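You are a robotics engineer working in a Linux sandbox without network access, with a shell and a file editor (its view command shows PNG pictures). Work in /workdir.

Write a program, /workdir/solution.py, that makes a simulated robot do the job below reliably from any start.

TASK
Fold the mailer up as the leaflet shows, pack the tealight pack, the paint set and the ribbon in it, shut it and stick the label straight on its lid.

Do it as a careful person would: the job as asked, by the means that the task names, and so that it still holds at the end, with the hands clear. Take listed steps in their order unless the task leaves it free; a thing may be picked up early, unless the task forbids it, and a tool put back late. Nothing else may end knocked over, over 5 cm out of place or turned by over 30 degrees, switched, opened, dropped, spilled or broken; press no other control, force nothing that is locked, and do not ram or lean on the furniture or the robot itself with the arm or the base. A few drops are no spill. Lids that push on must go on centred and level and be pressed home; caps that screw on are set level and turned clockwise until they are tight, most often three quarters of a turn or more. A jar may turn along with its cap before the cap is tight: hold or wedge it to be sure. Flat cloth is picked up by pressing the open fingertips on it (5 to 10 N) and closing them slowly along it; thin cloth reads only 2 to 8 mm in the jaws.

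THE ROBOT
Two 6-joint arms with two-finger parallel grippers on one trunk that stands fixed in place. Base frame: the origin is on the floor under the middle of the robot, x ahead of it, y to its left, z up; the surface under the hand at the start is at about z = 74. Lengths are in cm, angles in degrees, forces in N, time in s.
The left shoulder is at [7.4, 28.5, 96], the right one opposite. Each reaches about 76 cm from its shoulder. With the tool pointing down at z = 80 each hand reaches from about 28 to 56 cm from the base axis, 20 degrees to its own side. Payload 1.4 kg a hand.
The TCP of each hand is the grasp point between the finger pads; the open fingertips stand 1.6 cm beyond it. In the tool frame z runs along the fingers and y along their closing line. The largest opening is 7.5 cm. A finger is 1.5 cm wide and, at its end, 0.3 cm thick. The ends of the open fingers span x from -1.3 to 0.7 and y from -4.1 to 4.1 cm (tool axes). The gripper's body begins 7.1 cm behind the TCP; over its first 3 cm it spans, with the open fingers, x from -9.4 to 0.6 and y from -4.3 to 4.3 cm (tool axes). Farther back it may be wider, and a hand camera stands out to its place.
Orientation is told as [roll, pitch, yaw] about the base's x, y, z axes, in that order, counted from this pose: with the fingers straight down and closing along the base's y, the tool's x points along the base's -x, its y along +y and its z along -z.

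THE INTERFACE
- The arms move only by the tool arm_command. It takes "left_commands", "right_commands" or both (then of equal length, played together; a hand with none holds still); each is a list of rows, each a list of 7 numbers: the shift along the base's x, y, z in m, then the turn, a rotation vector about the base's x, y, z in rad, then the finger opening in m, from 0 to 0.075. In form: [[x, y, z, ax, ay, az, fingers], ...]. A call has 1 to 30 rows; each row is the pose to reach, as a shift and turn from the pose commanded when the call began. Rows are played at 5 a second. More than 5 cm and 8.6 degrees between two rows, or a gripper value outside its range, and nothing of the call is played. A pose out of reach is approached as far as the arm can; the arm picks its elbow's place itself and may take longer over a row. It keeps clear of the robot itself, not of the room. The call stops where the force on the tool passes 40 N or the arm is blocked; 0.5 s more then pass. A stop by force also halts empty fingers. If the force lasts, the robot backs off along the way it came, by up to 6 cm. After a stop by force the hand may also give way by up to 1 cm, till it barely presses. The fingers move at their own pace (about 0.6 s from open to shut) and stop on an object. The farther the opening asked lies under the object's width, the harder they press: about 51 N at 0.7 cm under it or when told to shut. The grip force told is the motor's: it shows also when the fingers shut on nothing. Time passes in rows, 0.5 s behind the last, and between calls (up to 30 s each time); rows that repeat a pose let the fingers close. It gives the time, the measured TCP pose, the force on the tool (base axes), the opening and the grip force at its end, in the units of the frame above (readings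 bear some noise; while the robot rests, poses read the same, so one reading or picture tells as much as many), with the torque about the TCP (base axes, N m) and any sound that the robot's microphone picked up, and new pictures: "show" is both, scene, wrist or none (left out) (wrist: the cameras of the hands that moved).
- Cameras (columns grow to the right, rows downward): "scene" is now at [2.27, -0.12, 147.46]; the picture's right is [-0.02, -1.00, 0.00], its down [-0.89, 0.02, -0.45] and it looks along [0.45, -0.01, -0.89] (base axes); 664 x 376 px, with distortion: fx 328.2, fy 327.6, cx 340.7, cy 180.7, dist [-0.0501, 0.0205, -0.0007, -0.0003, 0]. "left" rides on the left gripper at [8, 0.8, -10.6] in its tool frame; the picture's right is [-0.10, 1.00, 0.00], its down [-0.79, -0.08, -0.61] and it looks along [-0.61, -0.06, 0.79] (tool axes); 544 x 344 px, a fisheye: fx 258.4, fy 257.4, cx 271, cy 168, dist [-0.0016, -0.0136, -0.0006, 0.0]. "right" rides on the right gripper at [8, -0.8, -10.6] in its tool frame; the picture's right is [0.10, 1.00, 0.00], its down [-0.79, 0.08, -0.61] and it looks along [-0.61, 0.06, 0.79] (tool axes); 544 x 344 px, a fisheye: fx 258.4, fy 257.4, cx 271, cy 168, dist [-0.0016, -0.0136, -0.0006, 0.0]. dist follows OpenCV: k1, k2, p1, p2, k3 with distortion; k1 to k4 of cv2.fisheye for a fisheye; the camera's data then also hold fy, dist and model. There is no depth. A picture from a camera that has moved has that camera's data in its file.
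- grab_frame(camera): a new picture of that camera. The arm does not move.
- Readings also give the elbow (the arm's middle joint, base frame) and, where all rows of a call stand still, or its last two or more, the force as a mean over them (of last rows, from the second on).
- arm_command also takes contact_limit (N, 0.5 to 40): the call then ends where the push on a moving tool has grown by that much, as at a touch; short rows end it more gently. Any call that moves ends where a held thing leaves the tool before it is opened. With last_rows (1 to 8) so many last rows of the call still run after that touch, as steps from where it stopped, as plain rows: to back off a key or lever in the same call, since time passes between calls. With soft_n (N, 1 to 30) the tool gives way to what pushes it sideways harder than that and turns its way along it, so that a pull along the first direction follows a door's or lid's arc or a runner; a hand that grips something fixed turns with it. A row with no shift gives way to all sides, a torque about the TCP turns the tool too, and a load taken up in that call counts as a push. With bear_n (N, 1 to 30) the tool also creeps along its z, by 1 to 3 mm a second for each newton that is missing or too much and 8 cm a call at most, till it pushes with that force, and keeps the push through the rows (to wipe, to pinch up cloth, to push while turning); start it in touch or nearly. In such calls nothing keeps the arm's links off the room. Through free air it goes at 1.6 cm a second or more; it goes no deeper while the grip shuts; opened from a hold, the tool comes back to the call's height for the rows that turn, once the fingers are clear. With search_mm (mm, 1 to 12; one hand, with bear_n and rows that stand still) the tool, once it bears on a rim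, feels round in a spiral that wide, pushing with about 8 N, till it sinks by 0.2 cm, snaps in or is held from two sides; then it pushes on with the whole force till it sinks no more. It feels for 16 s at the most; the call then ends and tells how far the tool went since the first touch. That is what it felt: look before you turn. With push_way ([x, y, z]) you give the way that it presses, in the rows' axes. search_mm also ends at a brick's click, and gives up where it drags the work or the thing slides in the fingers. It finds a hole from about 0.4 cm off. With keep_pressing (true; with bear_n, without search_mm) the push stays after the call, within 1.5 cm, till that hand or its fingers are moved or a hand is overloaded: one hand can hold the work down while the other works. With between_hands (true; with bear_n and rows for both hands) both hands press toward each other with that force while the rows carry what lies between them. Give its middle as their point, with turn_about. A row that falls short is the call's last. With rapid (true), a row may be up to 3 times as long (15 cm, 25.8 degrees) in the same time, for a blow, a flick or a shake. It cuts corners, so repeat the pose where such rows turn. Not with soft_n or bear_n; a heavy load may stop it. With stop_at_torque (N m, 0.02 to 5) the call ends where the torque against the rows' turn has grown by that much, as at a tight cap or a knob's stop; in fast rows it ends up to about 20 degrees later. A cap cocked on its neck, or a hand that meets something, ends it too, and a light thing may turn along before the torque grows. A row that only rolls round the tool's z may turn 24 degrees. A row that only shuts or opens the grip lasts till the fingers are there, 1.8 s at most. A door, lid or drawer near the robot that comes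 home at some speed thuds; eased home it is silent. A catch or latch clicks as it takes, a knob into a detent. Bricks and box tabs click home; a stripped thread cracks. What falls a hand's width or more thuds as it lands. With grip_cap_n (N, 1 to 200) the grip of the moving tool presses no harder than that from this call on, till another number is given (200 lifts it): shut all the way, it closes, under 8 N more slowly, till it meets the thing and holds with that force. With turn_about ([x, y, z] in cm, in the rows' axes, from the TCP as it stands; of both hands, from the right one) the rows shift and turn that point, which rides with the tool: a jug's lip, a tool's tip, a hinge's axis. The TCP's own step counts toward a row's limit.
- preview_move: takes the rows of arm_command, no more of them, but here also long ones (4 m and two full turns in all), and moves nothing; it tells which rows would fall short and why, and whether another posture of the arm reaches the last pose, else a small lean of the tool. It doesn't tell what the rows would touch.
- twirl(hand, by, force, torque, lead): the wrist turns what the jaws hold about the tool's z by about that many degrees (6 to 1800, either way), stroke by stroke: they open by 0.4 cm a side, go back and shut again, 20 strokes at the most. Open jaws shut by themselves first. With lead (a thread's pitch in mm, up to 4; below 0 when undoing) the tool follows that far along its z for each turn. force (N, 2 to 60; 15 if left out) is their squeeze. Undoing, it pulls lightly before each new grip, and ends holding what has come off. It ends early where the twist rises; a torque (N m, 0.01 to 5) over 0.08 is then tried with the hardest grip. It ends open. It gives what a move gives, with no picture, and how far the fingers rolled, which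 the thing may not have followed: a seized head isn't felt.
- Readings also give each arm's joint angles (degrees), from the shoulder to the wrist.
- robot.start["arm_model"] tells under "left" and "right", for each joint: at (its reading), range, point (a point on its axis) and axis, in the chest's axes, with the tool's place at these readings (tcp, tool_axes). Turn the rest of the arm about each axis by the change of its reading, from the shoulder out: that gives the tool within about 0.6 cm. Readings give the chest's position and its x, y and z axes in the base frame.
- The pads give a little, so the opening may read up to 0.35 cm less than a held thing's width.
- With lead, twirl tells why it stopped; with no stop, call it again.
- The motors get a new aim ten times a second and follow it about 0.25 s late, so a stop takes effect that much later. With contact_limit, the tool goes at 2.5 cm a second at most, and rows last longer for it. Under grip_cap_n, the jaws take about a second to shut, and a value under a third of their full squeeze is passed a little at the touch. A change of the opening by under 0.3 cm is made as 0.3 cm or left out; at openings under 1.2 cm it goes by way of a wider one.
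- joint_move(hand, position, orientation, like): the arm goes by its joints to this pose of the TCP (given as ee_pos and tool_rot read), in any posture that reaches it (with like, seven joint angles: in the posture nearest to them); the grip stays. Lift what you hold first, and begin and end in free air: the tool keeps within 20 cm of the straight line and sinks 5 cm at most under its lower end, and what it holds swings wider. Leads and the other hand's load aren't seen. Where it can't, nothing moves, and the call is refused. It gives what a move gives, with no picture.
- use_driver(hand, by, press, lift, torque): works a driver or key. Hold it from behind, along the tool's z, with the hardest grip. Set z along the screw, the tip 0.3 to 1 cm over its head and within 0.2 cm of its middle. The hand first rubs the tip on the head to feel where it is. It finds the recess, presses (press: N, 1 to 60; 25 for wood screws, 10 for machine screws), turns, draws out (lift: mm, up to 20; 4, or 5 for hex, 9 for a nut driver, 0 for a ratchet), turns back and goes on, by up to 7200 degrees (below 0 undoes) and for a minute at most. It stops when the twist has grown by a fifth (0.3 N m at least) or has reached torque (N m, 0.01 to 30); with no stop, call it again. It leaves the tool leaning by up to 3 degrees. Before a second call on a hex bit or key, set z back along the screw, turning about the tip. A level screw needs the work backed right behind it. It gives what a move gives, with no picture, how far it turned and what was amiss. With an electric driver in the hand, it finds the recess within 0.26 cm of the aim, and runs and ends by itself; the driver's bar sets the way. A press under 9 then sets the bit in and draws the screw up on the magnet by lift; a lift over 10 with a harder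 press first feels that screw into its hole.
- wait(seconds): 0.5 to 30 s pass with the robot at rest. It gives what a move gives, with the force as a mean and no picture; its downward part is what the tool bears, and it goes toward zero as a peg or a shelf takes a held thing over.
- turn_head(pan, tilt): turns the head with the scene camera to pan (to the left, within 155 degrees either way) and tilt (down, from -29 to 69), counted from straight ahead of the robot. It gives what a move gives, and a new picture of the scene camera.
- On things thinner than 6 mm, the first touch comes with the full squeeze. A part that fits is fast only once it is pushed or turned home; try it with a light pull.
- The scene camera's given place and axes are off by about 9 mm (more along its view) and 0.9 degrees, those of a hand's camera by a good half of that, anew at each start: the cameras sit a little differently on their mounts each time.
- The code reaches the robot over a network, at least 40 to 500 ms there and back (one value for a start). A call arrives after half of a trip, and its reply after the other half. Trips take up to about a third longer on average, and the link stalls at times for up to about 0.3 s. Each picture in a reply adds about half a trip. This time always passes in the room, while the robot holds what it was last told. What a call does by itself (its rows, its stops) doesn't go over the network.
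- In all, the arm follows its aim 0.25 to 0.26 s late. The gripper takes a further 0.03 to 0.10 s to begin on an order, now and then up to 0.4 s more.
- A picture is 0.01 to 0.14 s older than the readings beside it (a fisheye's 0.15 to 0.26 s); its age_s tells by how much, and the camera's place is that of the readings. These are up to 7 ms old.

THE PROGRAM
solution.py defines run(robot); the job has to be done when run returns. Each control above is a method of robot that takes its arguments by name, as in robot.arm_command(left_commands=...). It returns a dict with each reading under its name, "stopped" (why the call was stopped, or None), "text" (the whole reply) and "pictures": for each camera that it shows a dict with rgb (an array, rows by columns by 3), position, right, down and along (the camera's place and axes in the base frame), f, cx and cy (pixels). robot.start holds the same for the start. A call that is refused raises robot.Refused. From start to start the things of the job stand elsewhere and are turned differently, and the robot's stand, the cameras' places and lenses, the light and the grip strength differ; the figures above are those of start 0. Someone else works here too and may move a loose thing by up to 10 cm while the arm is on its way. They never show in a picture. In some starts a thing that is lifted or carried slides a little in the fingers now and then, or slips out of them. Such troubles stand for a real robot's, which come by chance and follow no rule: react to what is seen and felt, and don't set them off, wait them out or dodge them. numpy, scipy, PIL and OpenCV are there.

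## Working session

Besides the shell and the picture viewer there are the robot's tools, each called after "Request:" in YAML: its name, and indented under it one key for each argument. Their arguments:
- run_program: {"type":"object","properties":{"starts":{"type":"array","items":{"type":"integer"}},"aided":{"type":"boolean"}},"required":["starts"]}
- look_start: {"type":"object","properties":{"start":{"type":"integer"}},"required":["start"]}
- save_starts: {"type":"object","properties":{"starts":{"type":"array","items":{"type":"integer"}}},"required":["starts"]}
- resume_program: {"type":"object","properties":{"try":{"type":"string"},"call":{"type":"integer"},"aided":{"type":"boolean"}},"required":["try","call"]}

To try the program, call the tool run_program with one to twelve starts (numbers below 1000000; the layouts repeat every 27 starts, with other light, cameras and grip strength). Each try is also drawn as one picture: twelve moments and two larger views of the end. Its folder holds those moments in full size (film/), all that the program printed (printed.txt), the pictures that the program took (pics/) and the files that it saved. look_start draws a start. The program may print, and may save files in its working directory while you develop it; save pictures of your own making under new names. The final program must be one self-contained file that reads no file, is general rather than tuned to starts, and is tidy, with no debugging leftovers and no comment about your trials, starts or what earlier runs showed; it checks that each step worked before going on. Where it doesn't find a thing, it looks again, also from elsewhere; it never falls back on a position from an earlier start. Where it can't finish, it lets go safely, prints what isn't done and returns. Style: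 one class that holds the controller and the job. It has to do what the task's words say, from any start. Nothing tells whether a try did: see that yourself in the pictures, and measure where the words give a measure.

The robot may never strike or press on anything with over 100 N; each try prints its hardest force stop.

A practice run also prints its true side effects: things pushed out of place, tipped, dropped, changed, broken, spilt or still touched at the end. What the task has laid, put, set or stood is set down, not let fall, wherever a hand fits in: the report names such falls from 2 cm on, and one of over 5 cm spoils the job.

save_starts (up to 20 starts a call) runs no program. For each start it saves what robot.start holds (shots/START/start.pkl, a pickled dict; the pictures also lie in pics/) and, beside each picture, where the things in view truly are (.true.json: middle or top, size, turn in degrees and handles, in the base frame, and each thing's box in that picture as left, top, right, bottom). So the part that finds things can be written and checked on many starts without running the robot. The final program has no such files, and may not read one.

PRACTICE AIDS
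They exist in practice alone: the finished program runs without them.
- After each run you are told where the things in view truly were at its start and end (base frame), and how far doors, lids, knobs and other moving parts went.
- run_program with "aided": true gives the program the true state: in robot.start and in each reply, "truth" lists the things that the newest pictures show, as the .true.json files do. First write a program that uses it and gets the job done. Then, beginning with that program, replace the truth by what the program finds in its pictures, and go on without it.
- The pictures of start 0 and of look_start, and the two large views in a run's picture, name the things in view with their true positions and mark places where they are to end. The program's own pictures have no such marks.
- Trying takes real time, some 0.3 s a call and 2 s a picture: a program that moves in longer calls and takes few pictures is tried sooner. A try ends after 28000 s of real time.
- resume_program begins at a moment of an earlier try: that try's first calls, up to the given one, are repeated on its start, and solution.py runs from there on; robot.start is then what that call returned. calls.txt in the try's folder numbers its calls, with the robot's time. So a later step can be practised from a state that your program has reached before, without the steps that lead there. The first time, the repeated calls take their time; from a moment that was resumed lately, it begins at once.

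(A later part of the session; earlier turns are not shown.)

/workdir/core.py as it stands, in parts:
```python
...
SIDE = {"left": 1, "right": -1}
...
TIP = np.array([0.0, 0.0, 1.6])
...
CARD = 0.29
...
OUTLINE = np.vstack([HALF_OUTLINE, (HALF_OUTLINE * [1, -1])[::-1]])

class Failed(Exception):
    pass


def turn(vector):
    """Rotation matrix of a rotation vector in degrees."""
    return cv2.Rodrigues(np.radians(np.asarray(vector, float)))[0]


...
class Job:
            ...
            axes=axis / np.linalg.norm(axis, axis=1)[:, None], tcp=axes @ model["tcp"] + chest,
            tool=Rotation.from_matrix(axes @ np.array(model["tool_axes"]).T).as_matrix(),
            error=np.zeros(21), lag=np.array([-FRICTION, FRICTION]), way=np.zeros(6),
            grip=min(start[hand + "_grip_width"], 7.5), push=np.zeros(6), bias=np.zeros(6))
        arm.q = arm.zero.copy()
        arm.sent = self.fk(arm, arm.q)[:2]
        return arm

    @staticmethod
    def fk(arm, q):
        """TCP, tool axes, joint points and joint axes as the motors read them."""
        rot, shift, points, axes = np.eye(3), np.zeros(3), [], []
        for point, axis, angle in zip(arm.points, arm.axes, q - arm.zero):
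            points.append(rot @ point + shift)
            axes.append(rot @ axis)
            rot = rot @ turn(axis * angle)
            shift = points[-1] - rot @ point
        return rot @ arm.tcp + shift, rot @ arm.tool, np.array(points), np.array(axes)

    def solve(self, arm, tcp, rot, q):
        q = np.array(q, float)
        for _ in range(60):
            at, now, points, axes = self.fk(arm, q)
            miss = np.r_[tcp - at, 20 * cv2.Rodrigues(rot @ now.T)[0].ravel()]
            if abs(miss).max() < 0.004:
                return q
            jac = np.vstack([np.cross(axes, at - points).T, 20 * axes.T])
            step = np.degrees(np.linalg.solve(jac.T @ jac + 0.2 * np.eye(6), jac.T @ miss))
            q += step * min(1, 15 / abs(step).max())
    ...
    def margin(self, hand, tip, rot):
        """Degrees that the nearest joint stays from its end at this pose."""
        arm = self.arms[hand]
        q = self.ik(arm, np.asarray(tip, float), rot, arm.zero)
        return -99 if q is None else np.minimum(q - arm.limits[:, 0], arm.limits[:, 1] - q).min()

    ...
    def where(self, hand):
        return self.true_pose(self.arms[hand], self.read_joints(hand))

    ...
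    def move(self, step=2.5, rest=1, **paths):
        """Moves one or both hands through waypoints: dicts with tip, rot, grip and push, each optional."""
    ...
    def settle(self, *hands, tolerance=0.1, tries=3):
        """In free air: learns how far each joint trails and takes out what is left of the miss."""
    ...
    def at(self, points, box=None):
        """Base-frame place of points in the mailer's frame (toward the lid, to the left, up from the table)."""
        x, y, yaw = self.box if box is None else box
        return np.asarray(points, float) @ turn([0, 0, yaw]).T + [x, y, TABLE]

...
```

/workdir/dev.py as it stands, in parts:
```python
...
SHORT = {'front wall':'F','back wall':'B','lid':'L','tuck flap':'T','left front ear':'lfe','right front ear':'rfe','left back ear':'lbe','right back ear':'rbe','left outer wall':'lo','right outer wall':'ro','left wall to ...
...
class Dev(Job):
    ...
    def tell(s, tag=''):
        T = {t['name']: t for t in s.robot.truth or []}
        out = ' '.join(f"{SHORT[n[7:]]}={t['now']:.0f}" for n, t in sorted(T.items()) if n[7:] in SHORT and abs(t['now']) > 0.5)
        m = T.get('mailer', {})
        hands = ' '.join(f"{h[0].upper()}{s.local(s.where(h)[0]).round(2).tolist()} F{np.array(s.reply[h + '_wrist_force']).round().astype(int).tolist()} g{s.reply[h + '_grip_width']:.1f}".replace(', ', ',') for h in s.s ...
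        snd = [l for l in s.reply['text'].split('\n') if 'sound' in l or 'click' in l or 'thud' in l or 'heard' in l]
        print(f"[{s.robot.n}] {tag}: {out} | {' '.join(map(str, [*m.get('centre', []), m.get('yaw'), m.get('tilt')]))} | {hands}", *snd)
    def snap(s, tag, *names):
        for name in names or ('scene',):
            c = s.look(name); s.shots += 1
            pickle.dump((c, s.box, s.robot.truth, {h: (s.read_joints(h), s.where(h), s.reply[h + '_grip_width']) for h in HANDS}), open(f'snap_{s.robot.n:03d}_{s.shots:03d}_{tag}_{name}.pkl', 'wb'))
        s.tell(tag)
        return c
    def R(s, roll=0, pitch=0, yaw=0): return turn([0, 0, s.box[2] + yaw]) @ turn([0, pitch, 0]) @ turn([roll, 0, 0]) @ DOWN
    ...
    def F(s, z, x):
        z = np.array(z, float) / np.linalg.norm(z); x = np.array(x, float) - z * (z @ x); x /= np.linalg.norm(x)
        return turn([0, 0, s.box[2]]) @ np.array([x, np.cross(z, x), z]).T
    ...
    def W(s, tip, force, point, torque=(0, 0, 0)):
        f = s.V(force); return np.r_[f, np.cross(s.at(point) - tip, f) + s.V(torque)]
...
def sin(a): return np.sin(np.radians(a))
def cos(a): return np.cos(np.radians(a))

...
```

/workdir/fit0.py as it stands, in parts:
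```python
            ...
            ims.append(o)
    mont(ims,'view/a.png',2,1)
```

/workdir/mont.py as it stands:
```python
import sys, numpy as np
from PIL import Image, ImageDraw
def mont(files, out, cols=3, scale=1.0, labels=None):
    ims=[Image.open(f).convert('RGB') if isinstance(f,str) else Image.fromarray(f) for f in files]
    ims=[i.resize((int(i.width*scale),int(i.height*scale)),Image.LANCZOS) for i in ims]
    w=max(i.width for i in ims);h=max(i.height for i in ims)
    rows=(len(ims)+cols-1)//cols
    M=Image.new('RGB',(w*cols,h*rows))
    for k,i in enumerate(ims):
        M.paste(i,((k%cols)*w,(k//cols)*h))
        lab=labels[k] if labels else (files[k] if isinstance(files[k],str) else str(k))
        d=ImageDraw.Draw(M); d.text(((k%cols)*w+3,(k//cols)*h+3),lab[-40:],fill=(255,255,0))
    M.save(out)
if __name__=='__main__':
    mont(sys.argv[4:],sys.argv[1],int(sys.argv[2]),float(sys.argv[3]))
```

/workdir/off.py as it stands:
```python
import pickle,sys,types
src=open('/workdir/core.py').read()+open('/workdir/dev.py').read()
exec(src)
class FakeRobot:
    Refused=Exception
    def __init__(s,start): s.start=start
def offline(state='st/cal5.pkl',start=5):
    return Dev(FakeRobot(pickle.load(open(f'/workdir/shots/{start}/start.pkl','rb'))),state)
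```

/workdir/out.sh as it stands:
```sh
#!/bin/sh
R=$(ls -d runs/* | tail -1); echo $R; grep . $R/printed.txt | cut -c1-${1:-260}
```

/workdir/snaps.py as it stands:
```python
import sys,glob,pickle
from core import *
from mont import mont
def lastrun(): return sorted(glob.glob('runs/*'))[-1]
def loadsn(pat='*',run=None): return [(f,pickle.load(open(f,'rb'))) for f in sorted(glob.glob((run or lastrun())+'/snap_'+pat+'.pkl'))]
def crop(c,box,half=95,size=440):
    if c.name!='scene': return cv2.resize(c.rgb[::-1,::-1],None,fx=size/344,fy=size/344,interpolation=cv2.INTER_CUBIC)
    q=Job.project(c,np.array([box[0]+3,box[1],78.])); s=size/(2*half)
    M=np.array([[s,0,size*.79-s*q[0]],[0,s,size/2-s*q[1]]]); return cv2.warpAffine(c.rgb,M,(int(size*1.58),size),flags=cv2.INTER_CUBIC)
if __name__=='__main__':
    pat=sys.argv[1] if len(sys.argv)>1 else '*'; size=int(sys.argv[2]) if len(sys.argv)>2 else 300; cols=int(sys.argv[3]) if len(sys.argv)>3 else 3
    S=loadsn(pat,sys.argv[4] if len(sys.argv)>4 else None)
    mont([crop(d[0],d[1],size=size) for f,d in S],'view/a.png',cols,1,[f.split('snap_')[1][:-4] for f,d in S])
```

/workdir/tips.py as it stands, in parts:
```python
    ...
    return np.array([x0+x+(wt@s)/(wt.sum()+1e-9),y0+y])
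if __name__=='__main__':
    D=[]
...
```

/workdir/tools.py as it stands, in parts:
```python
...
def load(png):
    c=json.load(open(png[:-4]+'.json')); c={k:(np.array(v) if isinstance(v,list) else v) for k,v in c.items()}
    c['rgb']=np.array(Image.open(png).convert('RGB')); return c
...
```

Request:
resume_program:
  try: "020_start5"
  call: 80
  aided: true

```text
start 5: the program ran to its end; ended at 337 s after 81 calls; force stops 0; side effects: parcel is still touched; picture: runs/023_start5/film.png
truly, at the start (base frame, cm): mailer middle [42.6, -3.6, 74.1], turned -86.0 degrees; tealight pack middle [42.2, -40.5, 75.9], turned -73.0 degrees; mailer inside top [43.0, -3.6, 74.3], turned -86.0 degrees; paint set middle [50.9, -38.3, 75.9], turned -80.0 degrees; ribbon middle [59.6, -36.1, 75.8], turned -76.0 degrees; label middle [54.5, 31.0, 81.5], turned -90.0 degrees; mailer left front ear middle [33.0, 7.7, 74.1], turned to -0.0 degrees (shut 90.0, open 0.0); mailer front wall middle [33.8, -4.3, 74.1], turned to -0.0 degrees (shut 90.0, open 0.0); mailer left outer wall middle [41.6, 9.4, 74.1], turned to -0.0 degrees (shut 90.0, open 0.0); mailer left wall top middle [41.3, 12.8, 74.1], turned to 0.0 degrees (shut 90.0, open 0.0); mailer left inner wall middle [41.0, 16.3, 74.1], turned to 0.0 degrees (shut 90.0, open 0.0); mailer left back ear middle [50.3, 9.0, 74.1], turned to 0.0 degrees (shut 90.0, open 0.0); mailer right front ear middle [34.9, -16.2, 74.1], turned to -0.0 degrees (shut 90.0, open 0.0); mailer back wall middle [51.4, -2.9, 74.1], turned to -0.0 degrees (shut 90.0, open 0.0); mailer right outer wall middle [43.6, -16.6, 74.1], turned to -0.0 degrees (shut 90.0, open 0.0); mailer right wall top middle [43.8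, -20.0, 74.1], turned to 0.0 degrees (shut 90.0, open 0.0)
truly, at the end (base frame, cm): mailer middle [43.0, -2.7, 74.1], turned -88.0 degrees; mailer inside top [43.4, -2.7, 74.3], turned -88.0 degrees; paint set middle [50.9, -38.3, 75.9], turned -80.0 degrees; ribbon middle [59.6, -36.1, 75.8], turned -76.0 degrees; mailer front wall middle [36.6, -2.9, 77.2], turned to 75.1 degrees (shut 90.0, open 0.0); mailer back wall middle [51.8, -2.4, 74.1], turned to 0.0 degrees (shut 90.0, open 0.0); mailer right front ear middle [36.1, -14.8, 76.8], turned to -21.6 degrees (shut 90.0, open 0.0); mailer left outer wall middle [42.6, 10.3, 74.2], turned to 0.3 degrees (shut 90.0, open 0.0); mailer left back ear middle [51.3, 9.6, 74.2], turned to 0.1 degrees (shut 90.0, open 0.0); mailer left wall top middle [42.5, 13.8, 74.2], turned to -0.0 degrees (shut 90.0, open 0.0); mailer left front ear middle [35.3, 8.9, 76.8], turned to -21.6 degrees (shut 90.0, open 0.0); mailer right outer wall middle [43.4, -15.7, 74.2], turned to 0.3 degrees (shut 90.0, open 0.0); mailer lid middle [60.4, -2.1, 74.1], turned to -0.0 degrees (shut 90.0, open 0.0); mailer left inner wall middle [42.4, 17.2, 74.2], turned to -0.0 degrees (shut 90.0, open 0.0); mailer left lid wing middle [60.1, 8.9, 74.2], turned to 0.0 degrees (shut 90.0, open 0.0); mailer right wall top middle [43.5, -19.2, 74.2], turned to 0.0 degrees (shut 90.0, open 0.0)
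truly, parts that move: mailer left front ear turns from 90 (shut) to 0 (open) degrees: -0 at the start, -69.3 to -0 on the way, -21.6 at the end; mailer front wall turns from 90 (shut) to 0 (open) degrees: -0 at the start, -0 to 158.5 on the way, 75.1 at the end; mailer left outer wall turns from 90 (shut) to 0 (open) degrees: -0 at the start, -0 to 0.3 on the way, 0.3 at the end; mailer left wall top turns from 90 (shut) to 0 (open) degrees: 0 at the start, 0 to 0 on the way, -0 at the end; mailer left inner wall turns from 90 (shut) to 0 (open) degrees: 0 at the start, 0 to 0 on the way, -0 at the end; mailer left back ear turns from 90 (shut) to 0 (open) degrees: 0 at the start, 0 to 0.1 on the way, 0.1 at the end; mailer right front ear turns from 90 (shut) to 0 (open) degrees: -0 at the start, -69.3 to -0 on the way, -21.6 at the end; mailer back wall turns from 90 (shut) to 0 (open) degrees: -0 at the start, -0 to 1.6 on the way, 0 at the end
```

```bash
cd /workdir; ./out.sh; python3 snaps.py '*' 260 3
```

```text
runs/023_start5
[85] hold: F=62 | 43.4 -3.0 74.1 -86.0 0 | R[-9.1,-2.52,3.19] F[-1,-1,0] g0.0
[90] a135: F=125 | 43.4 -3.0 74.1 -86.0 0 | R[-3.25,-2.42,3.58] F[-4,0,2] g0.0
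[91] back: F=69 | 43.4 -3.0 74.1 -86.0 0 | R[-8.29,-2.5,3.65] F[1,1,0] g0.0
[98] a155: F=142 lfe=-14 rfe=-14 | 43.4 -3.0 74.1 -86.0 0 | R[-2.42,-2.52,2.69] F[-7,-3,9] g0.0
[99] back: F=80 lfe=-1 rfe=-1 | 43.4 -3.0 74.1 -86.0 0 | R[-7.81,-2.49,4.0] F[2,0,0] g0.0
[107] a178: F=158 lfe=-69 rfe=-69 | 43.7 -2.9 74.1 -85.0 0 | R[-1.36,-2.37,1.61] F[-15,-10,22] g0.0
[108] back: F=89 lfe=-34 rfe=-34 | 43.7 -2.9 74.1 -85.0 0 | R[-7.29,-2.44,4.21] F[1,1,0] g0.0
[111] end: F=89 lfe=-34 rfe=-34 | 43.7 -2.9 74.1 -85.0 0 | R[-7.29,-2.44,4.21] F[1,1,0] g0.0
CHECKPOINT flat call 111 t 260.4
[115] low70: B=1 F=76 lfe=-34 rfe=-33 | 43.7 -2.9 74.2 -85.0 1 | R[-6.04,-2.53,5.23] F[4,-1,0] g0.0
[116] back: F=80 lfe=-34 rfe=-33 | 43.7 -2.9 74.1 -85.0 0 | R[-3.62,-2.39,4.85] F[-1,0,0] g0.0
[120] low50: B=2 F=71 lfe=-34 rfe=-33 | 43.7 -2.9 74.3 -85.0 2 | R[-6.67,-2.47,5.16] F[6,-3,4] g0.0
[121] back: F=80 lfe=-33 rfe=-33 | 43.6 -2.9 74.1 -85.0 0 | R[-3.58,-2.38,4.77] F[-2,-1,0] g0.0
[127] low30: F=27 lfe=-2 rfe=-2 | 43.0 -2.7 74.1 -88.0 0 | R[-10.65,-2.25,2.85] F[0,0,1] g0.0
[128] back: F=56 lfe=-8 rfe=-8 | 43.0 -2.7 74.1 -88.0 0 | R[-3.64,-2.39,4.92] F[0,-1,0] g0.0
[135] low10: F=14 lfe=-1 rfe=-1 | 43.0 -2.7 74.1 -88.0 0 | R[-10.24,-2.19,1.48] F[2,1,2] g0.0
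[136] back: F=44 lfe=-5 rfe=-5 | 43.0 -2.7 74.1 -88.0 0 | R[-3.61,-2.42,4.87] F[-1,-1,0] g0.0
[142] a90: F=86 lfe=-14 rfe=-14 | 43.0 -2.7 74.1 -88.0 0 | R[-6.46,-2.44,4.38] F[-2,-1,-1] g0.0
[143] back: F=68 lfe=-13 rfe=-13 | 43.0 -2.7 74.2 -88.0 0 | R[-8.9,-2.34,3.29] F[0,0,0] g0.0
[150] a120: F=114 lfe=-13 rfe=-14 | 43.0 -2.7 74.1 -88.0 0 | R[-4.4,-2.58,3.99] F[-3,-1,2] g0.0
[151] back: F=68 lfe=-13 rfe=-13 | 43.0 -2.7 74.2 -88.0 0 | R[-8.93,-2.42,3.03] F[-1,-1,0] g0.0
[160] a150: F=144 lfe=-24 rfe=-24 | 43.0 -2.7 74.1 -88.0 0 | R[-2.64,-2.57,2.77] F[-7,-3,3] g0.0
[161] back: F=75 lfe=-22 rfe=-22 | 43.0 -2.7 74.1 -88.0 0 | R[-9.04,-2.38,3.14] F[1,0,1] g0.0
```

```bash
cd /workdir; cat > lay.py <<'EOF'
import json,glob,numpy as np,cv2
from core import *
def truth(n):
    T={}
    for f in sorted(glob.glob(f'/workdir/shots/{n}/pics/*.true.json')):
        d=json.load(open(f))
        for t in (d if isinstance(d,list) else d.get('things',d)): T[t['name']]=t
    return T
def rect(t):
    c=np.array(t.get('centre',t.get('top'))[:2]); a,b=np.array(t['size'][:2])/2; R=turn([0,0,t['yaw']])[:2,:2]
    return np.array([(a,b),(-a,b),(-a,-b),(a,-b)])@R.T+c
if __name__=='__main__':
    s=2.0; tiles=[]
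    for n in range(27):
        T=truth(n); im=np.full((int(85*s),int(125*s),3),255,np.uint8)
        P=lambda p:np.round(np.stack([(60-np.asarray(p)[...,1])*s,(90-np.asarray(p)[...,0])*s],-1)).astype(np.int32)
        m=T['mailer']; o=OUTLINE@turn([0,0,m['yaw']+90])[:2,:2].T+m['centre'][:2]
        cv2.fillPoly(im,[P(o)],(200,170,255))
        L=T.get('label')
        if L:
            e=L['centre'][0]-21; cv2.line(im,P([e,60]),P([e,-65]),(0,0,0))
            cv2.fillPoly(im,[P(rect(dict(centre=[L['centre'][0]+5,L['centre'][1]],size=[12,11.8],yaw=L['yaw'])))],(80,80,80))
        if 'paint set' in T and 'ribbon' in T:
            p=np.array(T['paint set']['centre'][:2]); d=np.array(T['ribbon']['centre'][:2])-p
            cv2.fillPoly(im,[P(rect(dict(centre=p,size=[28,13],yaw=np.degrees(np.arctan2(d[1],d[0])))))],(170,210,220))
        for k,c in (('tealight pack',(0,140,255)),('paint set',(0,100,0)),('ribbon',(0,0,200))):
            if k in T: cv2.fillPoly(im,[P(rect(T[k]))],c)
        cv2.line(im,P([15,35]),P([15,-35]),(150,150,150),2); cv2.circle(im,P([40,0]),2,(255,0,0),-1)
        for y in (30,-30): cv2.circle(im,P([6,y]),int(51*s),(220,220,220))
        cv2.putText(im,f"{n} ({m['centre'][0]:.0f},{m['centre'][1]:.0f},{m['yaw']+90:.0f})",(2,12),0,.4,(0,0,0)); cv2.rectangle(im,(0,0),(im.shape[1]-1,im.shape[0]-1),(0,0,0)); tiles.append(im)
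    tiles+=[tiles[0]*0+255]*3
    cv2.imwrite('view/a.png',np.vstack([np.hstack(tiles[i:i+6]) for i in range(0,30,6)]))
EOF
python3 lay.py
```

```text
(no output)
```

View /workdir/view/a.png

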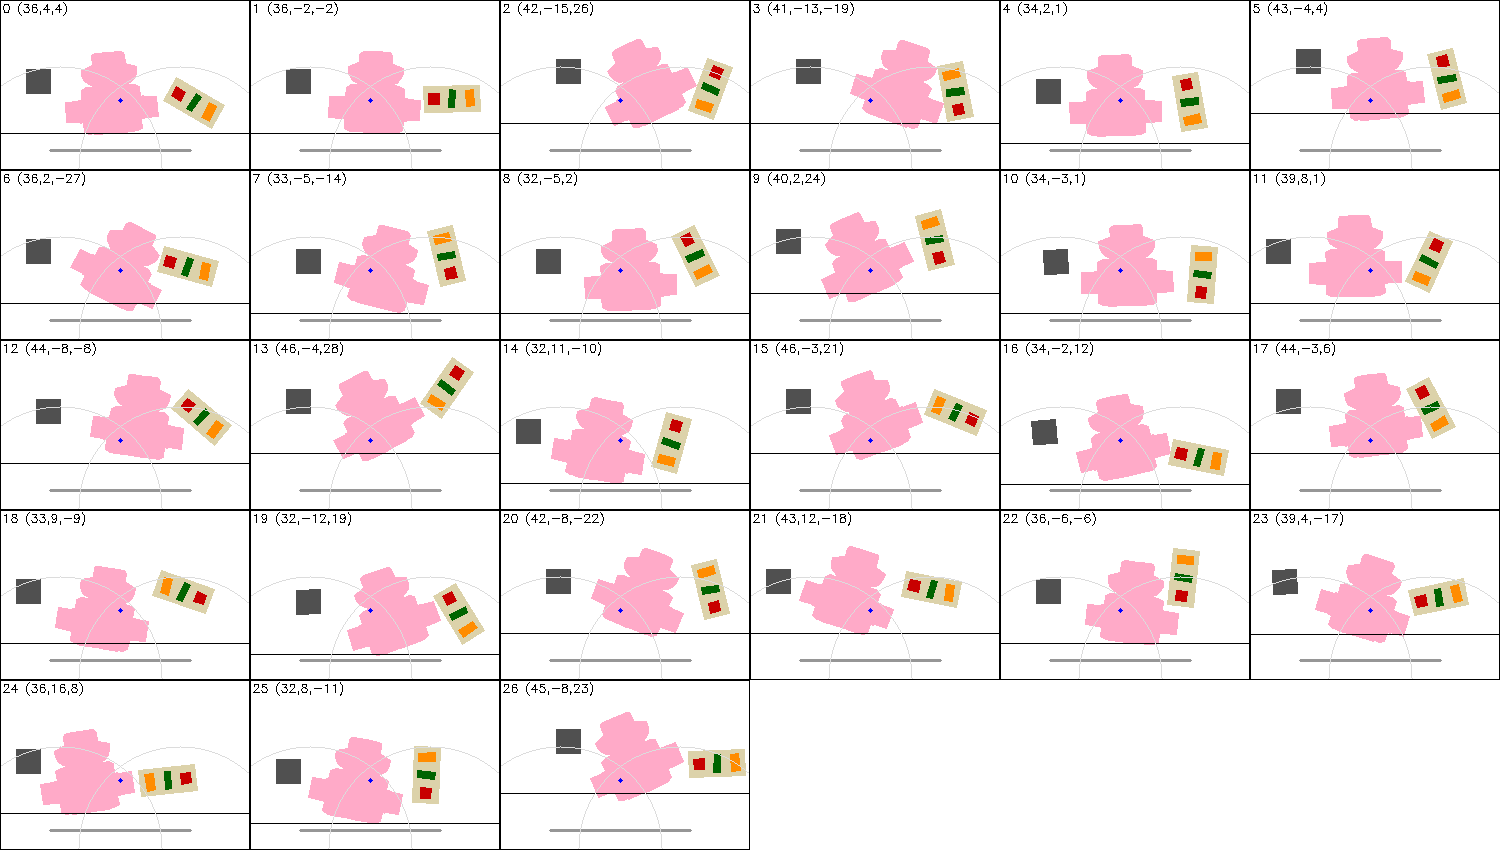

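```bash
cd /workdir; python3 - <<'EOF'
from off import *
j=offline()
arm=j.arms['right']; t,R,P,A=j.fk(arm,arm.zero)
print(((P-t)@R).round(1)); print((A@R).round(2)); print(P.round(1))
EOF
cat mont.py; ls runs/019_start5 runs/019_start5/film
```

```text
[[ 15.2  21.6  10.6]
 [ 13.8  20.1   6.6]
 [ 12.5  18.2 -19.8]
 [ -4.3  -0.1 -24. ]
 [ -7.1  -2.9 -16.6]
 [ -4.4  -0.  -13.1]]
[[ 0.   -0.01 -1.  ]
 [-0.73  0.68 -0.01]
 [-0.73  0.68 -0.01]
 [-0.73  0.68 -0.01]
 [ 0.68  0.73 -0.  ]
 [-0.   -0.    1.  ]]
[[  6.  -30.   91.9]
 [  7.4 -31.5  96. ]
 [  8.8 -33.  122.3]
 [ 25.6 -51.3 126.7]
 [ 28.3 -54.2 119.4]
 [ 25.6 -51.4 115.8]]
import sys, numpy as np
from PIL import Image, ImageDraw
def mont(files, out, cols=3, scale=1.0, labels=None):
    ims=[Image.open(f).convert('RGB') if isinstance(f,str) else Image.fromarray(f) for f in files]
    ims=[i.resize((int(i.width*scale),int(i.height*scale)),Image.LANCZOS) for i in ims]
    w=max(i.width for i in ims);h=max(i.height for i in ims)
    rows=(len(ims)+cols-1)//cols
    M=Image.new('RGB',(w*cols,h*rows))
    for k,i in enumerate(ims):
        M.paste(i,((k%cols)*w,(k//cols)*h))
        lab=labels[k] if labels else (files[k] if isinstance(files[k],str) else str(k))
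        d=ImageDraw.Draw(M); d.text(((k%cols)*w+3,(k//cols)*h+3),lab[-40:],fill=(255,255,0))
    M.save(out)
if __name__=='__main__':
    mont(sys.argv[4:],sys.argv[1],int(sys.argv[2]),float(sys.argv[3]))
runs/019_start5:
calls.txt
film
film.png
pics
printed.txt
snap_058_013_above_scene.pkl
snap_059_014_above_right.pkl
snap_061_015_down_right.pkl
snap_063_016_shut_right.pkl
snap_067_017_open_right.pkl
solution.py

runs/019_start5/film:
00_93s.png
01_98s.png
02_98s.png
03_108s.png
04_114s.png
05_122s.png
06_122s.png
07_126s.png
08_131s.png
09_139s.png
10_139s.png
11_145s.png
```

View /workdir/runs/023_start5/film.png

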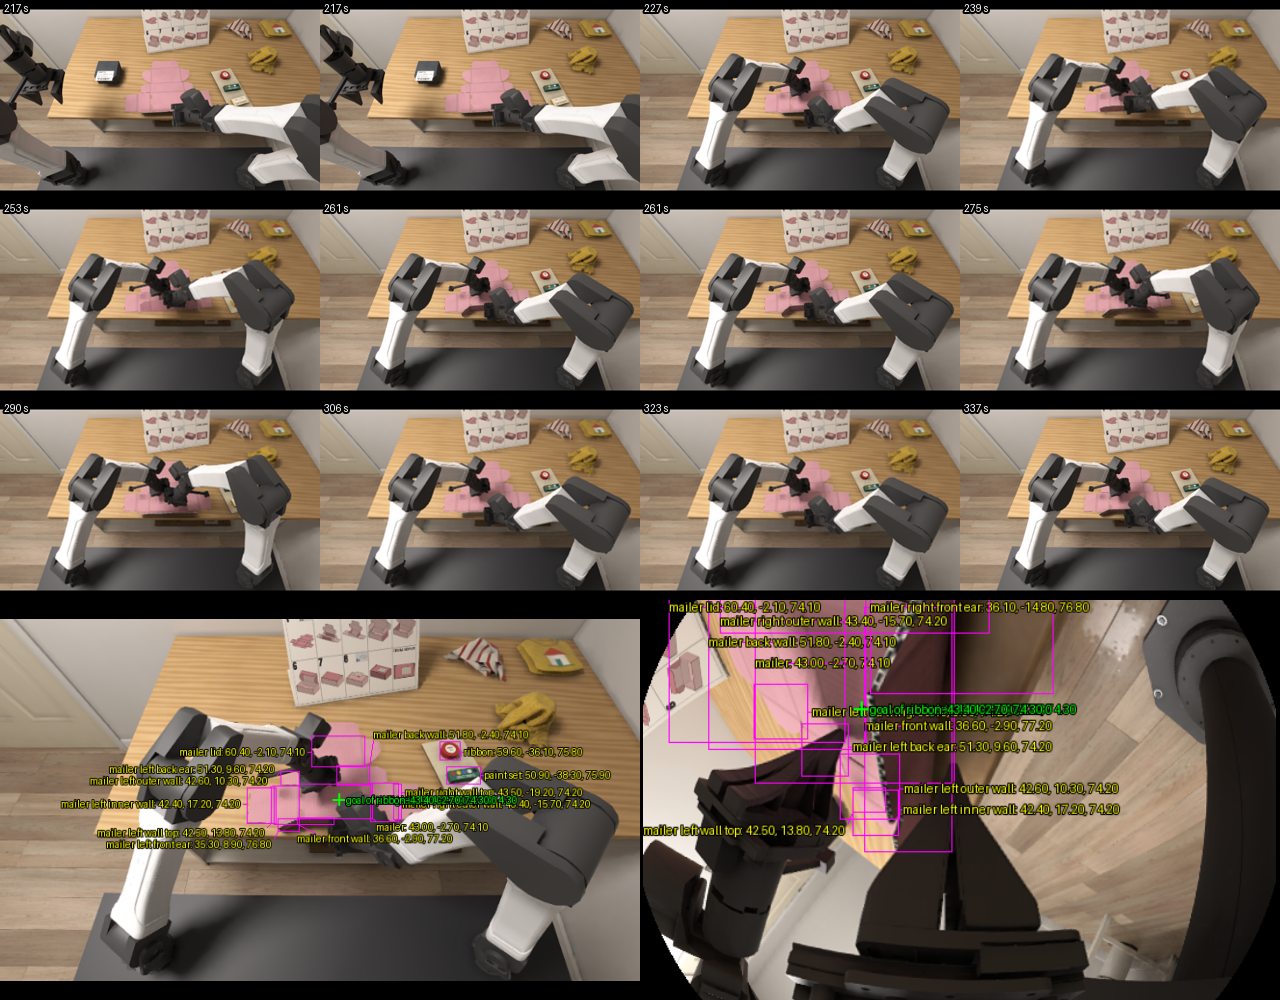

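```bash
cd /workdir; python3 - <<'EOF'
s=open('core.py').read()
s=s.replace('''

class Failed(Exception):''','''


def box_corners(u0, u1, half):
    return [(u0, -half), (u1, -half), (u1, half), (u0, half)]


# name: parent, a point of the crease, the way from the crease to the free edge, corners in the flat blank
PANELS = {
    "base": (None, (0, 0), (0, 0), box_corners(-5.62, 5.62, 9.82)),
    "F": ("base", (-5.62, 0), (-1, 0), box_corners(-11.85, -5.62, 9.45)),
    "B": ("base", (5.62, 0), (1, 0), box_corners(5.62, 11.93, 9.45)),
    "L": ("B", (11.93, 0), (1, 0), box_corners(11.93, 22.95, 8.62)),
    "T": ("L", (22.95, 0), (1, 0), [(22.95, -8.2), (27, -8.2), (28.1, -7.6), (28.55, -6.4), (28.55, 6.4), (28.1, 7.6),
                                    (27, 8.2), (22.95, 8.2)])}
for prefix, side in (("l", 1), ("r", -1)):
    for name, parent, corners in (
            ("fe", "F", [(-5.9, 9.45), (-5.9, 14.6), (-10.3, 14.6), (-11.6, 12.2), (-11.6, 9.45)]),
            ("be", "B", [(5.9, 9.45), (5.9, 14.6), (10.3, 14.6), (11.7, 12.2), (11.7, 9.45)]),
            ("w", "L", [(12.2, 8.62), (13.2, 10.8), (15, 12.7), (17.5, 13.8), (20.5, 13.8), (22.6, 8.62)]),
            ("o", "base", [(-5.65, 9.82), (-5.65, 16.14), (5.65, 16.14), (5.65, 9.82)]),
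            ("t", prefix + "o", [(-5.5, 16.14), (-5.3, 16.83), (5.3, 16.83), (5.5, 16.14)]),
            ("i", prefix + "t", [(-5.3, 16.83), (-5.1, 22.9), (5.1, 22.9), (5.3, 16.83)])):
        PANELS[prefix + name] = (parent, (0, side * corners[0][1]), (0, side), np.array(corners) * [1, side])


class Failed(Exception):''',1)
s=s.replace('''    @staticmethod
    def outline_points():''','''    @staticmethod
    def folded(name, points, angles):
        """Mailer-frame place of points of a panel, given as in the flat blank with their height over its middle."""
        points = np.asarray(points, float)
        while name != "base":
            parent, (u, v), (du, dv), _ = PANELS[name]
            if angles.get(name):
                points = (points - [u, v, 0]) @ turn(np.array([dv, -du, 0]) * angles[name]).T + [u, v, 0]
            name = parent
        return points + [0, 0, CARD / 2]

    @staticmethod
    def outline_points():''',1)
open('core.py','w').write(s)
EOF
cat > geo.py <<'EOF'
"""Offline gripper/panel geometry: clearances and drawings, all in the mailer frame."""
from off import *
from scipy.spatial import ConvexHull
FZ=[1.6,0,-2.4,-4.2,-5.2,-7.1]; FX=[-.5,-2,-4,-6,-8,-8]; FT=[.25,.55,1.35,2.1,2.4,2.6]
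def boxv(x0,x1,y0,y1,z0,z1): return np.array([(x,y,z) for x in (x0,x1) for y in (y0,y1) for z in (z0,z1)],float)
def cyl(c,ax,r,h0,h1):
    ax=np.array(ax,float); a=np.cross(ax,[.3,.5,.8]); a/=np.linalg.norm(a); b=np.cross(ax,a)
    return np.array([np.array(c)+ax*h+r*(a*cos(t)+b*sin(t)) for h in (h0,h1) for t in range(0,360,45)])
def parts(hand,g):
    P={}
    for s,n in ((1,'f+'),(-1,'f-')):
        for k in range(5):
            P[n+str(k)]=np.array([(x,s*(g/2+t),FZ[i]) for i in (k,k+1) for x in (.65,FX[i]) for t in (0,FT[i])])
    P['body']=boxv(-9.4,.6,-4.3,4.3,-10.1,-7.1); P['rack']=boxv(-7,-1.5,-6.5,6.5,-9.6,-8)
    P['motor']=cyl([-4.4,0,0],[0,0,1],3.1,-27,-10); y=.8*SIDE[hand]
    P['cam']=boxv(6.8,10.2,y-1.8,y+1.8,-13.2,-9.8); P['stalk']=boxv(-1.5,7,y-.6,y+.6,-13.2,-12)
    return {k:v-TIP for k,v in P.items()}
_c={}
def cloud(hand,g):
    key=(hand,round(g,1))
    if key not in _c:
        out=[];lab=[]
        for n,v in parts(hand,g).items():
            h=ConvexHull(v); st=.35 if n[0]=='f' and n[2] in '01' else .9
            for a,b,c in v[h.simplices]:
                k=int(max(np.linalg.norm(b-a),np.linalg.norm(c-a),np.linalg.norm(c-b))/st)+1
                p=[a+(b-a)*i/k+(c-a)*m/k for i in range(k+1) for m in range(k+1-i)]; out+=p; lab+=[n[:2] if n[0]=='f' else n]*len(p)
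        out=np.array(out); _,i=np.unique((out/.15).round(),axis=0,return_index=True); _c[key]=out[i],np.array(lab)[i]
    return _c[key]
def frame(name,A):
    p=Job.folded(name,[(0,0,0),(1,0,0),(0,1,0),(0,0,1)],A); return p[0],(p[1:]-p[0]).T
def pdist(name,A,pts):
    o,R=frame(name,A); q=(pts-o)@R; c=np.array(PANELS[name][3],float); e=np.roll(c,-1,0)-c
    d=q[:,None,:2]-c; t=np.clip((d*e).sum(2)/(e*e).sum(1),0,1); D=np.linalg.norm(d-t[...,None]*e,axis=2).min(1)
    cr=d[...,0]*e[:,1]-d[...,1]*e[:,0]; D[(cr>=0).all(1)|(cr<=0).all(1)]=0
    w=abs(q[:,2])-CARD/2; return np.where(D>0,np.hypot(D,np.maximum(w,0)),w)
def local(j,h): 
    return j.local(h['tip']),turn([0,0,-j.box[2]])@h['rot']
def clear(j,A,lim=1.0,**hands):
    out=[]; W={}
    for hand,h in hands.items():
        t,R=local(j,h); c,lab=cloud(hand,h.get('grip',0)); p=W[hand]=c@R.T+t; s=hand[0].upper()+f"m{j.margin(hand,h['tip'],h['rot']):.0f}"
        if p[:,2].min()<lim: s+=f" table:{lab[p[:,2].argmin()]}={p[:,2].min():.1f}"
        w=j.at(p); b=np.hypot(np.maximum(w[:,0]-15,0),np.maximum(w[:,2]-91,0)+np.maximum(84-w[:,2],0))
        if b.min()<3: s+=f" ROBOT:{lab[b.argmin()]}={b.min():.1f}"
        for n in PANELS:
            d=pdist(n,A,p)
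            for l in sorted(set(lab[d<lim])): s+=f" {n}:{l}={d[lab==l].min():.1f}"
        out.append(s)
    if len(W)==2:
        from scipy.spatial import cKDTree
        out.append('hands=%.1f'%cKDTree(W['left']).query(W['right'][::3])[0].min())
    return ' | '.join(out)
def draw(j,A,az=-130,el=25,s=7,size=(380,300),**hands):
    V=np.array([[-sin(az),cos(az),0],[sin(el)*cos(az),sin(el)*sin(az),-cos(el)],[cos(el)*cos(az),cos(el)*sin(az),sin(el)]])
    im=np.full((size[1],size[0],3),255.);zb=np.full(im.shape[:2],-1e9); yy,xx=np.mgrid[:size[1],:size[0]]
    def face(p,col):
        q=(p-[0,0,9])@V.T; px=q[:,:2]*s+[size[0]/2,size[1]/2]; m=np.zeros(im.shape[:2],np.uint8); cv2.fillPoly(m,[px.round().astype(np.int32)],1)
        n=np.cross(q[1]-q[0],q[2]-q[0]); n/=np.linalg.norm(n)+1e-12
        if abs(n[2])<.02: return
        z=q[0,2]-(n[0]*(xx-px[0,0])+n[1]*(yy-px[0,1]))/s/n[2]; k=(m>0)&(z>zb); zb[k]=z[k]; im[k]=np.array(col)*(.55+.45*abs(n@[.3,-.5,.81]))
        if len(p)>3:
            e=np.zeros_like(m); cv2.polylines(e,[px.round().astype(np.int32)],True,1); im[(e>0)&k]=60
    for n in PANELS: face(Job.folded(n,np.c_[PANELS[n][3],np.zeros(len(PANELS[n][3]))],A),(255,170,200))
    for hand,h in hands.items():
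        t,R=local(j,h)
        for n,v in parts(hand,h.get('grip',0)).items():
            for tri in (v@R.T+t)[ConvexHull(v).simplices]: face(tri,(255,200,0) if n=='cam' else (90,120,220) if hand=='left' else (90,190,110))
    return im.astype(np.uint8)
def sheet(ims,cols=3):
    from mont import mont; mont(ims,'/workdir/view/a.png',cols)
EOF
python3 - <<'EOF'
from geo import *
j=offline(); j.box=np.array([40,0,0.])
Y=np.array([0,1.,0]); ims=[]
Xh=dict(tip=j.at([-1,0,.5]),rot=j.F([.55,-.5,-1],Y),grip=0)
for a in (10,45,90,120,130):
    A=dict(F=60,B=a)
    Yh=dict(tip=j.at(Job.folded('rw',[18.5,-11,-.6],A)),rot=j.F([.1,.85,-.5],[0,0,1]),grip=0)
    print(a,clear(j,A,left=Xh,right=Yh)); ims.append(draw(j,A,left=Xh,right=Yh))
sheet(ims)
EOF
```

```text
10 Lm51 table:f-=0.2 base:f+=-0.0 base:f-=-0.1 F:body=-0.1 | Rm10 table:body=-1.9 rw:f+=-0.1 rw:f-=-0.1 | hands=21.1
45 Lm51 table:f-=0.2 base:f+=-0.0 base:f-=-0.1 F:body=-0.1 | Rm10 rw:f+=-0.1 rw:f-=-0.1 | hands=17.7
90 Lm51 table:f-=0.2 base:f+=-0.0 base:f-=-0.1 F:body=-0.1 | Rm10 rw:f+=0.1 rw:f-=-0.1 | hands=10.5
120 Lm51 table:f-=0.2 base:f+=-0.0 base:f-=-0.1 F:body=-0.1 L:body=0.8 L:rack=0.1 T:body=0.8 T:rack=0.8 | Rm9 rw:f+=-0.1 rw:f-=-0.1 | hands=6.1
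130 Lm51 table:f-=0.2 base:f+=-0.0 base:f-=-0.1 F:body=-0.1 L:body=-0.1 L:f+=-0.0 L:motor=-0.1 L:rack=-0.1 L:stalk=0.7 T:body=-0.1 T:motor=-0.1 T:rack=0.4 T:stalk=0.6 lw:cam=0.0 lw:stalk=1.0 | Rm9 rw:f+=-0.1 rw:f-=-0.1 | hands=5.8
```

View /workdir/view/a.png

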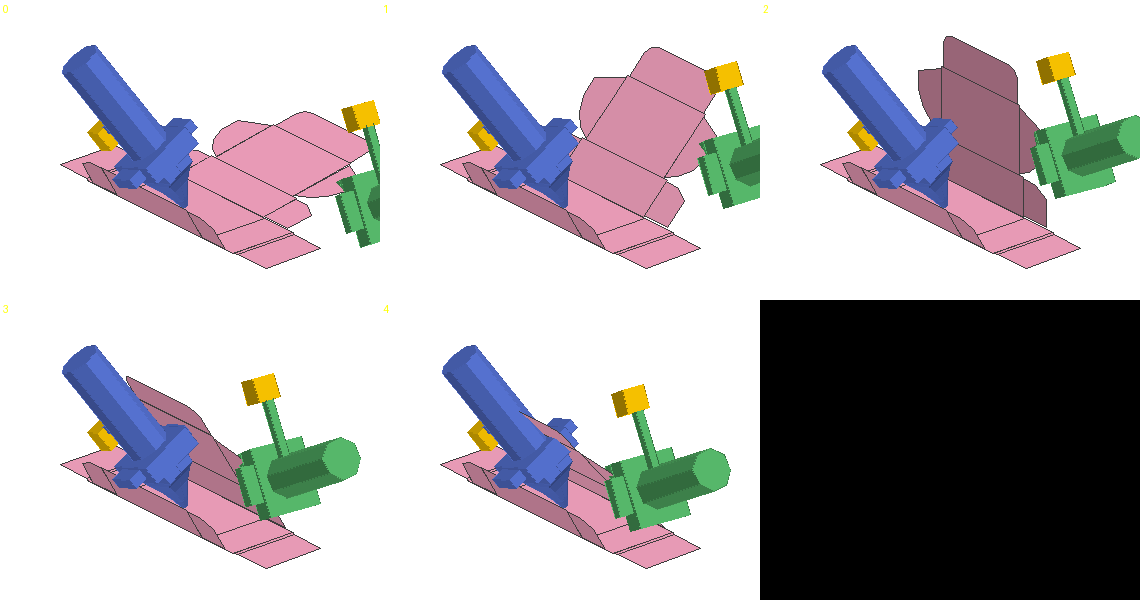

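```bash
cd /workdir; cat >> dev.py <<'EOF'


UP = np.array([0, 0, 1.])
class Fold(Dev):
    def locate(s):
        P, Q = [], []
        for t in s.robot.truth:
            k = SHORT.get(t['name'][7:])
            if k in ('F', 'B', 'lo', 'ro'): P.append([*PANELS[k][1]]); Q.append(t['pivot'][:2])
            if t['name'] == 'mailer': P.append([0, 0]); Q.append(t['centre'][:2]); yaw = t['yaw'] + 90
        ax = [np.degrees(np.arctan2(t['axis'][1], t['axis'][0])) - np.degrees(np.arctan2(-PANELS[SHORT[t['name'][7:]]][2][0], PANELS[SHORT[t['name'][7:]]][2][1]))
              for t in s.robot.truth if SHORT.get(t['name'][7:]) in ('F', 'B', 'lo', 'ro', 'L', 'lt', 'rt')]
        yaw = np.mean([(a + 180) % 360 - 180 for a in ax]) if ax else s.box[2]
        s.box = np.r_[(np.array(Q) - np.array(P) @ turn([0, 0, yaw])[:2, :2].T).mean(0), yaw]
        s.angles = {**getattr(s, 'angles', {}), **{SHORT[t['name'][7:]]: t['now'] for t in s.robot.truth if t['name'][7:] in SHORT}}
    def crease(s, name, hand, station):
        _, c, d, corners = PANELS[name]; d = np.array([*d, 0.]); along = np.array([0, -SIDE[hand], 0.]) if d[0] else np.array([1., 0, 0])
        c = np.array([*c, CARD / 2]); width = (np.array(corners) @ d[:2]).max() - c @ d
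        return c + abs(along) * station, d, along, width
    def straddle_pose(s, name, hand, station, lean, a, back=.5, extra=0, dz=0, P=0, M=0, H=0, **k):
        c, d, l, w = s.crease(name, hand, station)
        p, m = d * cos(a) + UP * sin(a), UP * cos(a) - d * sin(a); R = s.F(-m * cos(lean) + l * sin(lean), -l); A = c - d * back + UP * (CARD / 2 + dz)
        tip = s.at(A + p * (w + back + extra) / 2) - .65 * R[:, 0]
        return dict(tip=tip, rot=R, push=s.W(tip, -H * d - P * UP, A, M * np.cross(d, UP)), **k)
    def straddle(s, name, hand, station, lean, top, back=.5, P=15, M=15, cap=7, steps=None):
        pose = lambda a, **k: s.straddle_pose(name, hand, station, lean, a, back, **k)
        gap = s.crease(name, hand, station)[3] + back; extra = min(7.5 - gap, 1.0); a0 = -np.degrees(CARD / (gap + extra))
        mv = lambda path, **k: s.move(**{hand: path}, **k)
        mv([pose(a0, extra=extra, dz=8, grip=gap + extra), pose(a0, extra=extra, dz=1.2)]); s.settle(hand)
        mv([pose(a0, extra=extra, dz=-.25, step=.7), pose(a0, extra=extra, P=P)]); s.tell('press')
        mv({**pose(a0, P=P), 'grip': 0}, rest=5, grip_cap_n=cap); s.tell('shut')
        for part in steps or [range(3, top + 1, 5)]:
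            mv([pose(a, P=P, M=M * min(1, (a + 3) / 12), H=3) for a in part]); s.tell('a%d' % part[-1])
        mv([pose(part[-1], P=5, grip=7.5, rows=2), pose(part[-1], dz=.5)], rest=2); mv(pose(part[-1], dz=5)); s.snap('lifted', hand)
    def pinch_pose(s, name, hand, station, lean, a, r=3, off=0, P=0, M=0, **k):
        c, d, l, w = s.crease(name, hand, station)
        p, m = d * cos(a) + UP * sin(a), UP * cos(a) - d * sin(a); tip = s.at(c + p * (w - r) + m * off)
        return dict(tip=tip, rot=s.F(-p * cos(lean) + l * sin(lean), -l), push=s.W(tip, -P * UP, c, M * np.cross(d, UP)), **k)
EOF
python3 - <<'EOF'
from geo import *
import geo
j=offline(); j.__class__=Fold
for box in ([42.6,-3.6,4],[38,0,0],[36,15,0]):
  j.box=np.array(box,float); print(box)
  for name,hand,st in (('rbe','right',8.3),('lbe','left',8.3),('ri','right',0),('li','left',0)):
    for lean in (15,25,35):
        print(name,lean,[round(j.margin(hand,**{k:v for k,v in j.straddle_pose(name,hand,st,lean,a).items() if k!='push'})) for a in (0,20,40,55)],
          [round(j.margin(hand,**{k:v for k,v in j.pinch_pose(name,hand,st,lean,a).items() if k!='push'})) for a in (40,90,120,140,155)],end='  ')
    print()
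EOF
```

```text
[42.6, -3.6, 4]
rbe 15 [51, 37, 5, -99] [37, 48, 20, -99, -99]  rbe 25 [70, 58, 41, 19] [41, 66, 45, 18, -99]  rbe 35 [70, 61, 42, 29] [46, 71, 50, 33, 21]  
lbe 15 [51, 23, -99, -99] [46, 46, -99, -99, -99]  lbe 25 [68, 44, -99, -99] [53, 63, 17, -99, -99]  lbe 35 [71, 54, 35, -99] [40, 70, 43, -99, -99]  
ri 15 [67, 60, 47, 31] [34, 62, 48, 29, 4]  ri 25 [55, 60, 46, 32] [34, 55, 54, 36, 25]  ri 35 [43, 47, 44, 30] [36, 43, 51, 33, 21]  
li 15 [64, 51, 26, 0] [40, 63, 31, -2, -99]  li 25 [53, 60, 41, 17] [35, 57, 46, 16, -99]  li 35 [42, 54, 39, 29] [26, 47, 45, 33, 3]  
[38, 0, 0]
rbe 15 [57, 38, 8, -99] [41, 53, 19, -99, -99]  rbe 25 [72, 56, 32, 0] [46, 70, 39, -4, -99]  rbe 35 [60, 57, 40, 29] [41, 63, 47, 31, -99]  
lbe 15 [61, 42, 13, -99] [41, 57, 22, -99, -99]  lbe 25 [71, 59, 34, 4] [47, 73, 41, 4, -99]  lbe 35 [59, 55, 39, 28] [38, 62, 46, 32, -99]  
ri 15 [54, 59, 39, 18] [36, 56, 42, 18, -9]  ri 25 [42, 52, 45, 34] [35, 45, 52, 32, 7]  ri 35 [31, 41, 40, 29] [24, 34, 47, 33, 25]  
li 15 [52, 61, 41, 20] [36, 55, 44, 20, -7]  li 25 [41, 51, 44, 34] [33, 44, 52, 34, 8]  li 35 [30, 41, 39, 28] [22, 33, 46, 32, 24]  
[36, 15, 0]
rbe 15 [41, -99, -99, -99] [53, 34, -99, -99, -99]  rbe 25 [57, 21, -99, -99] [54, 51, -99, -99, -99]  rbe 35 [66, 42, -99, -99] [40, 65, -99, -99, -99]  
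lbe 15 [65, 64, 48, 35] [35, 65, 55, 38, 15]  lbe 25 [52, 57, 45, 31] [35, 52, 54, 35, 24]  lbe 35 [41, 45, 43, 29] [36, 41, 51, 33, 20]  
ri 15 [63, 37, 3, -99] [40, 55, 11, -99, -99]  ri 25 [60, 49, 17, -99] [30, 66, 24, -99, -99]  ri 35 [51, 52, 31, 1] [21, 57, 37, -3, -99]  
li 15 [43, 43, 47, 34] [37, 42, 47, 39, 28]  li 25 [32, 31, 35, 32] [32, 31, 35, 36, 23]  li 35 [21, 20, 23, 29] [29, 20, 24, 33, 20]  
```

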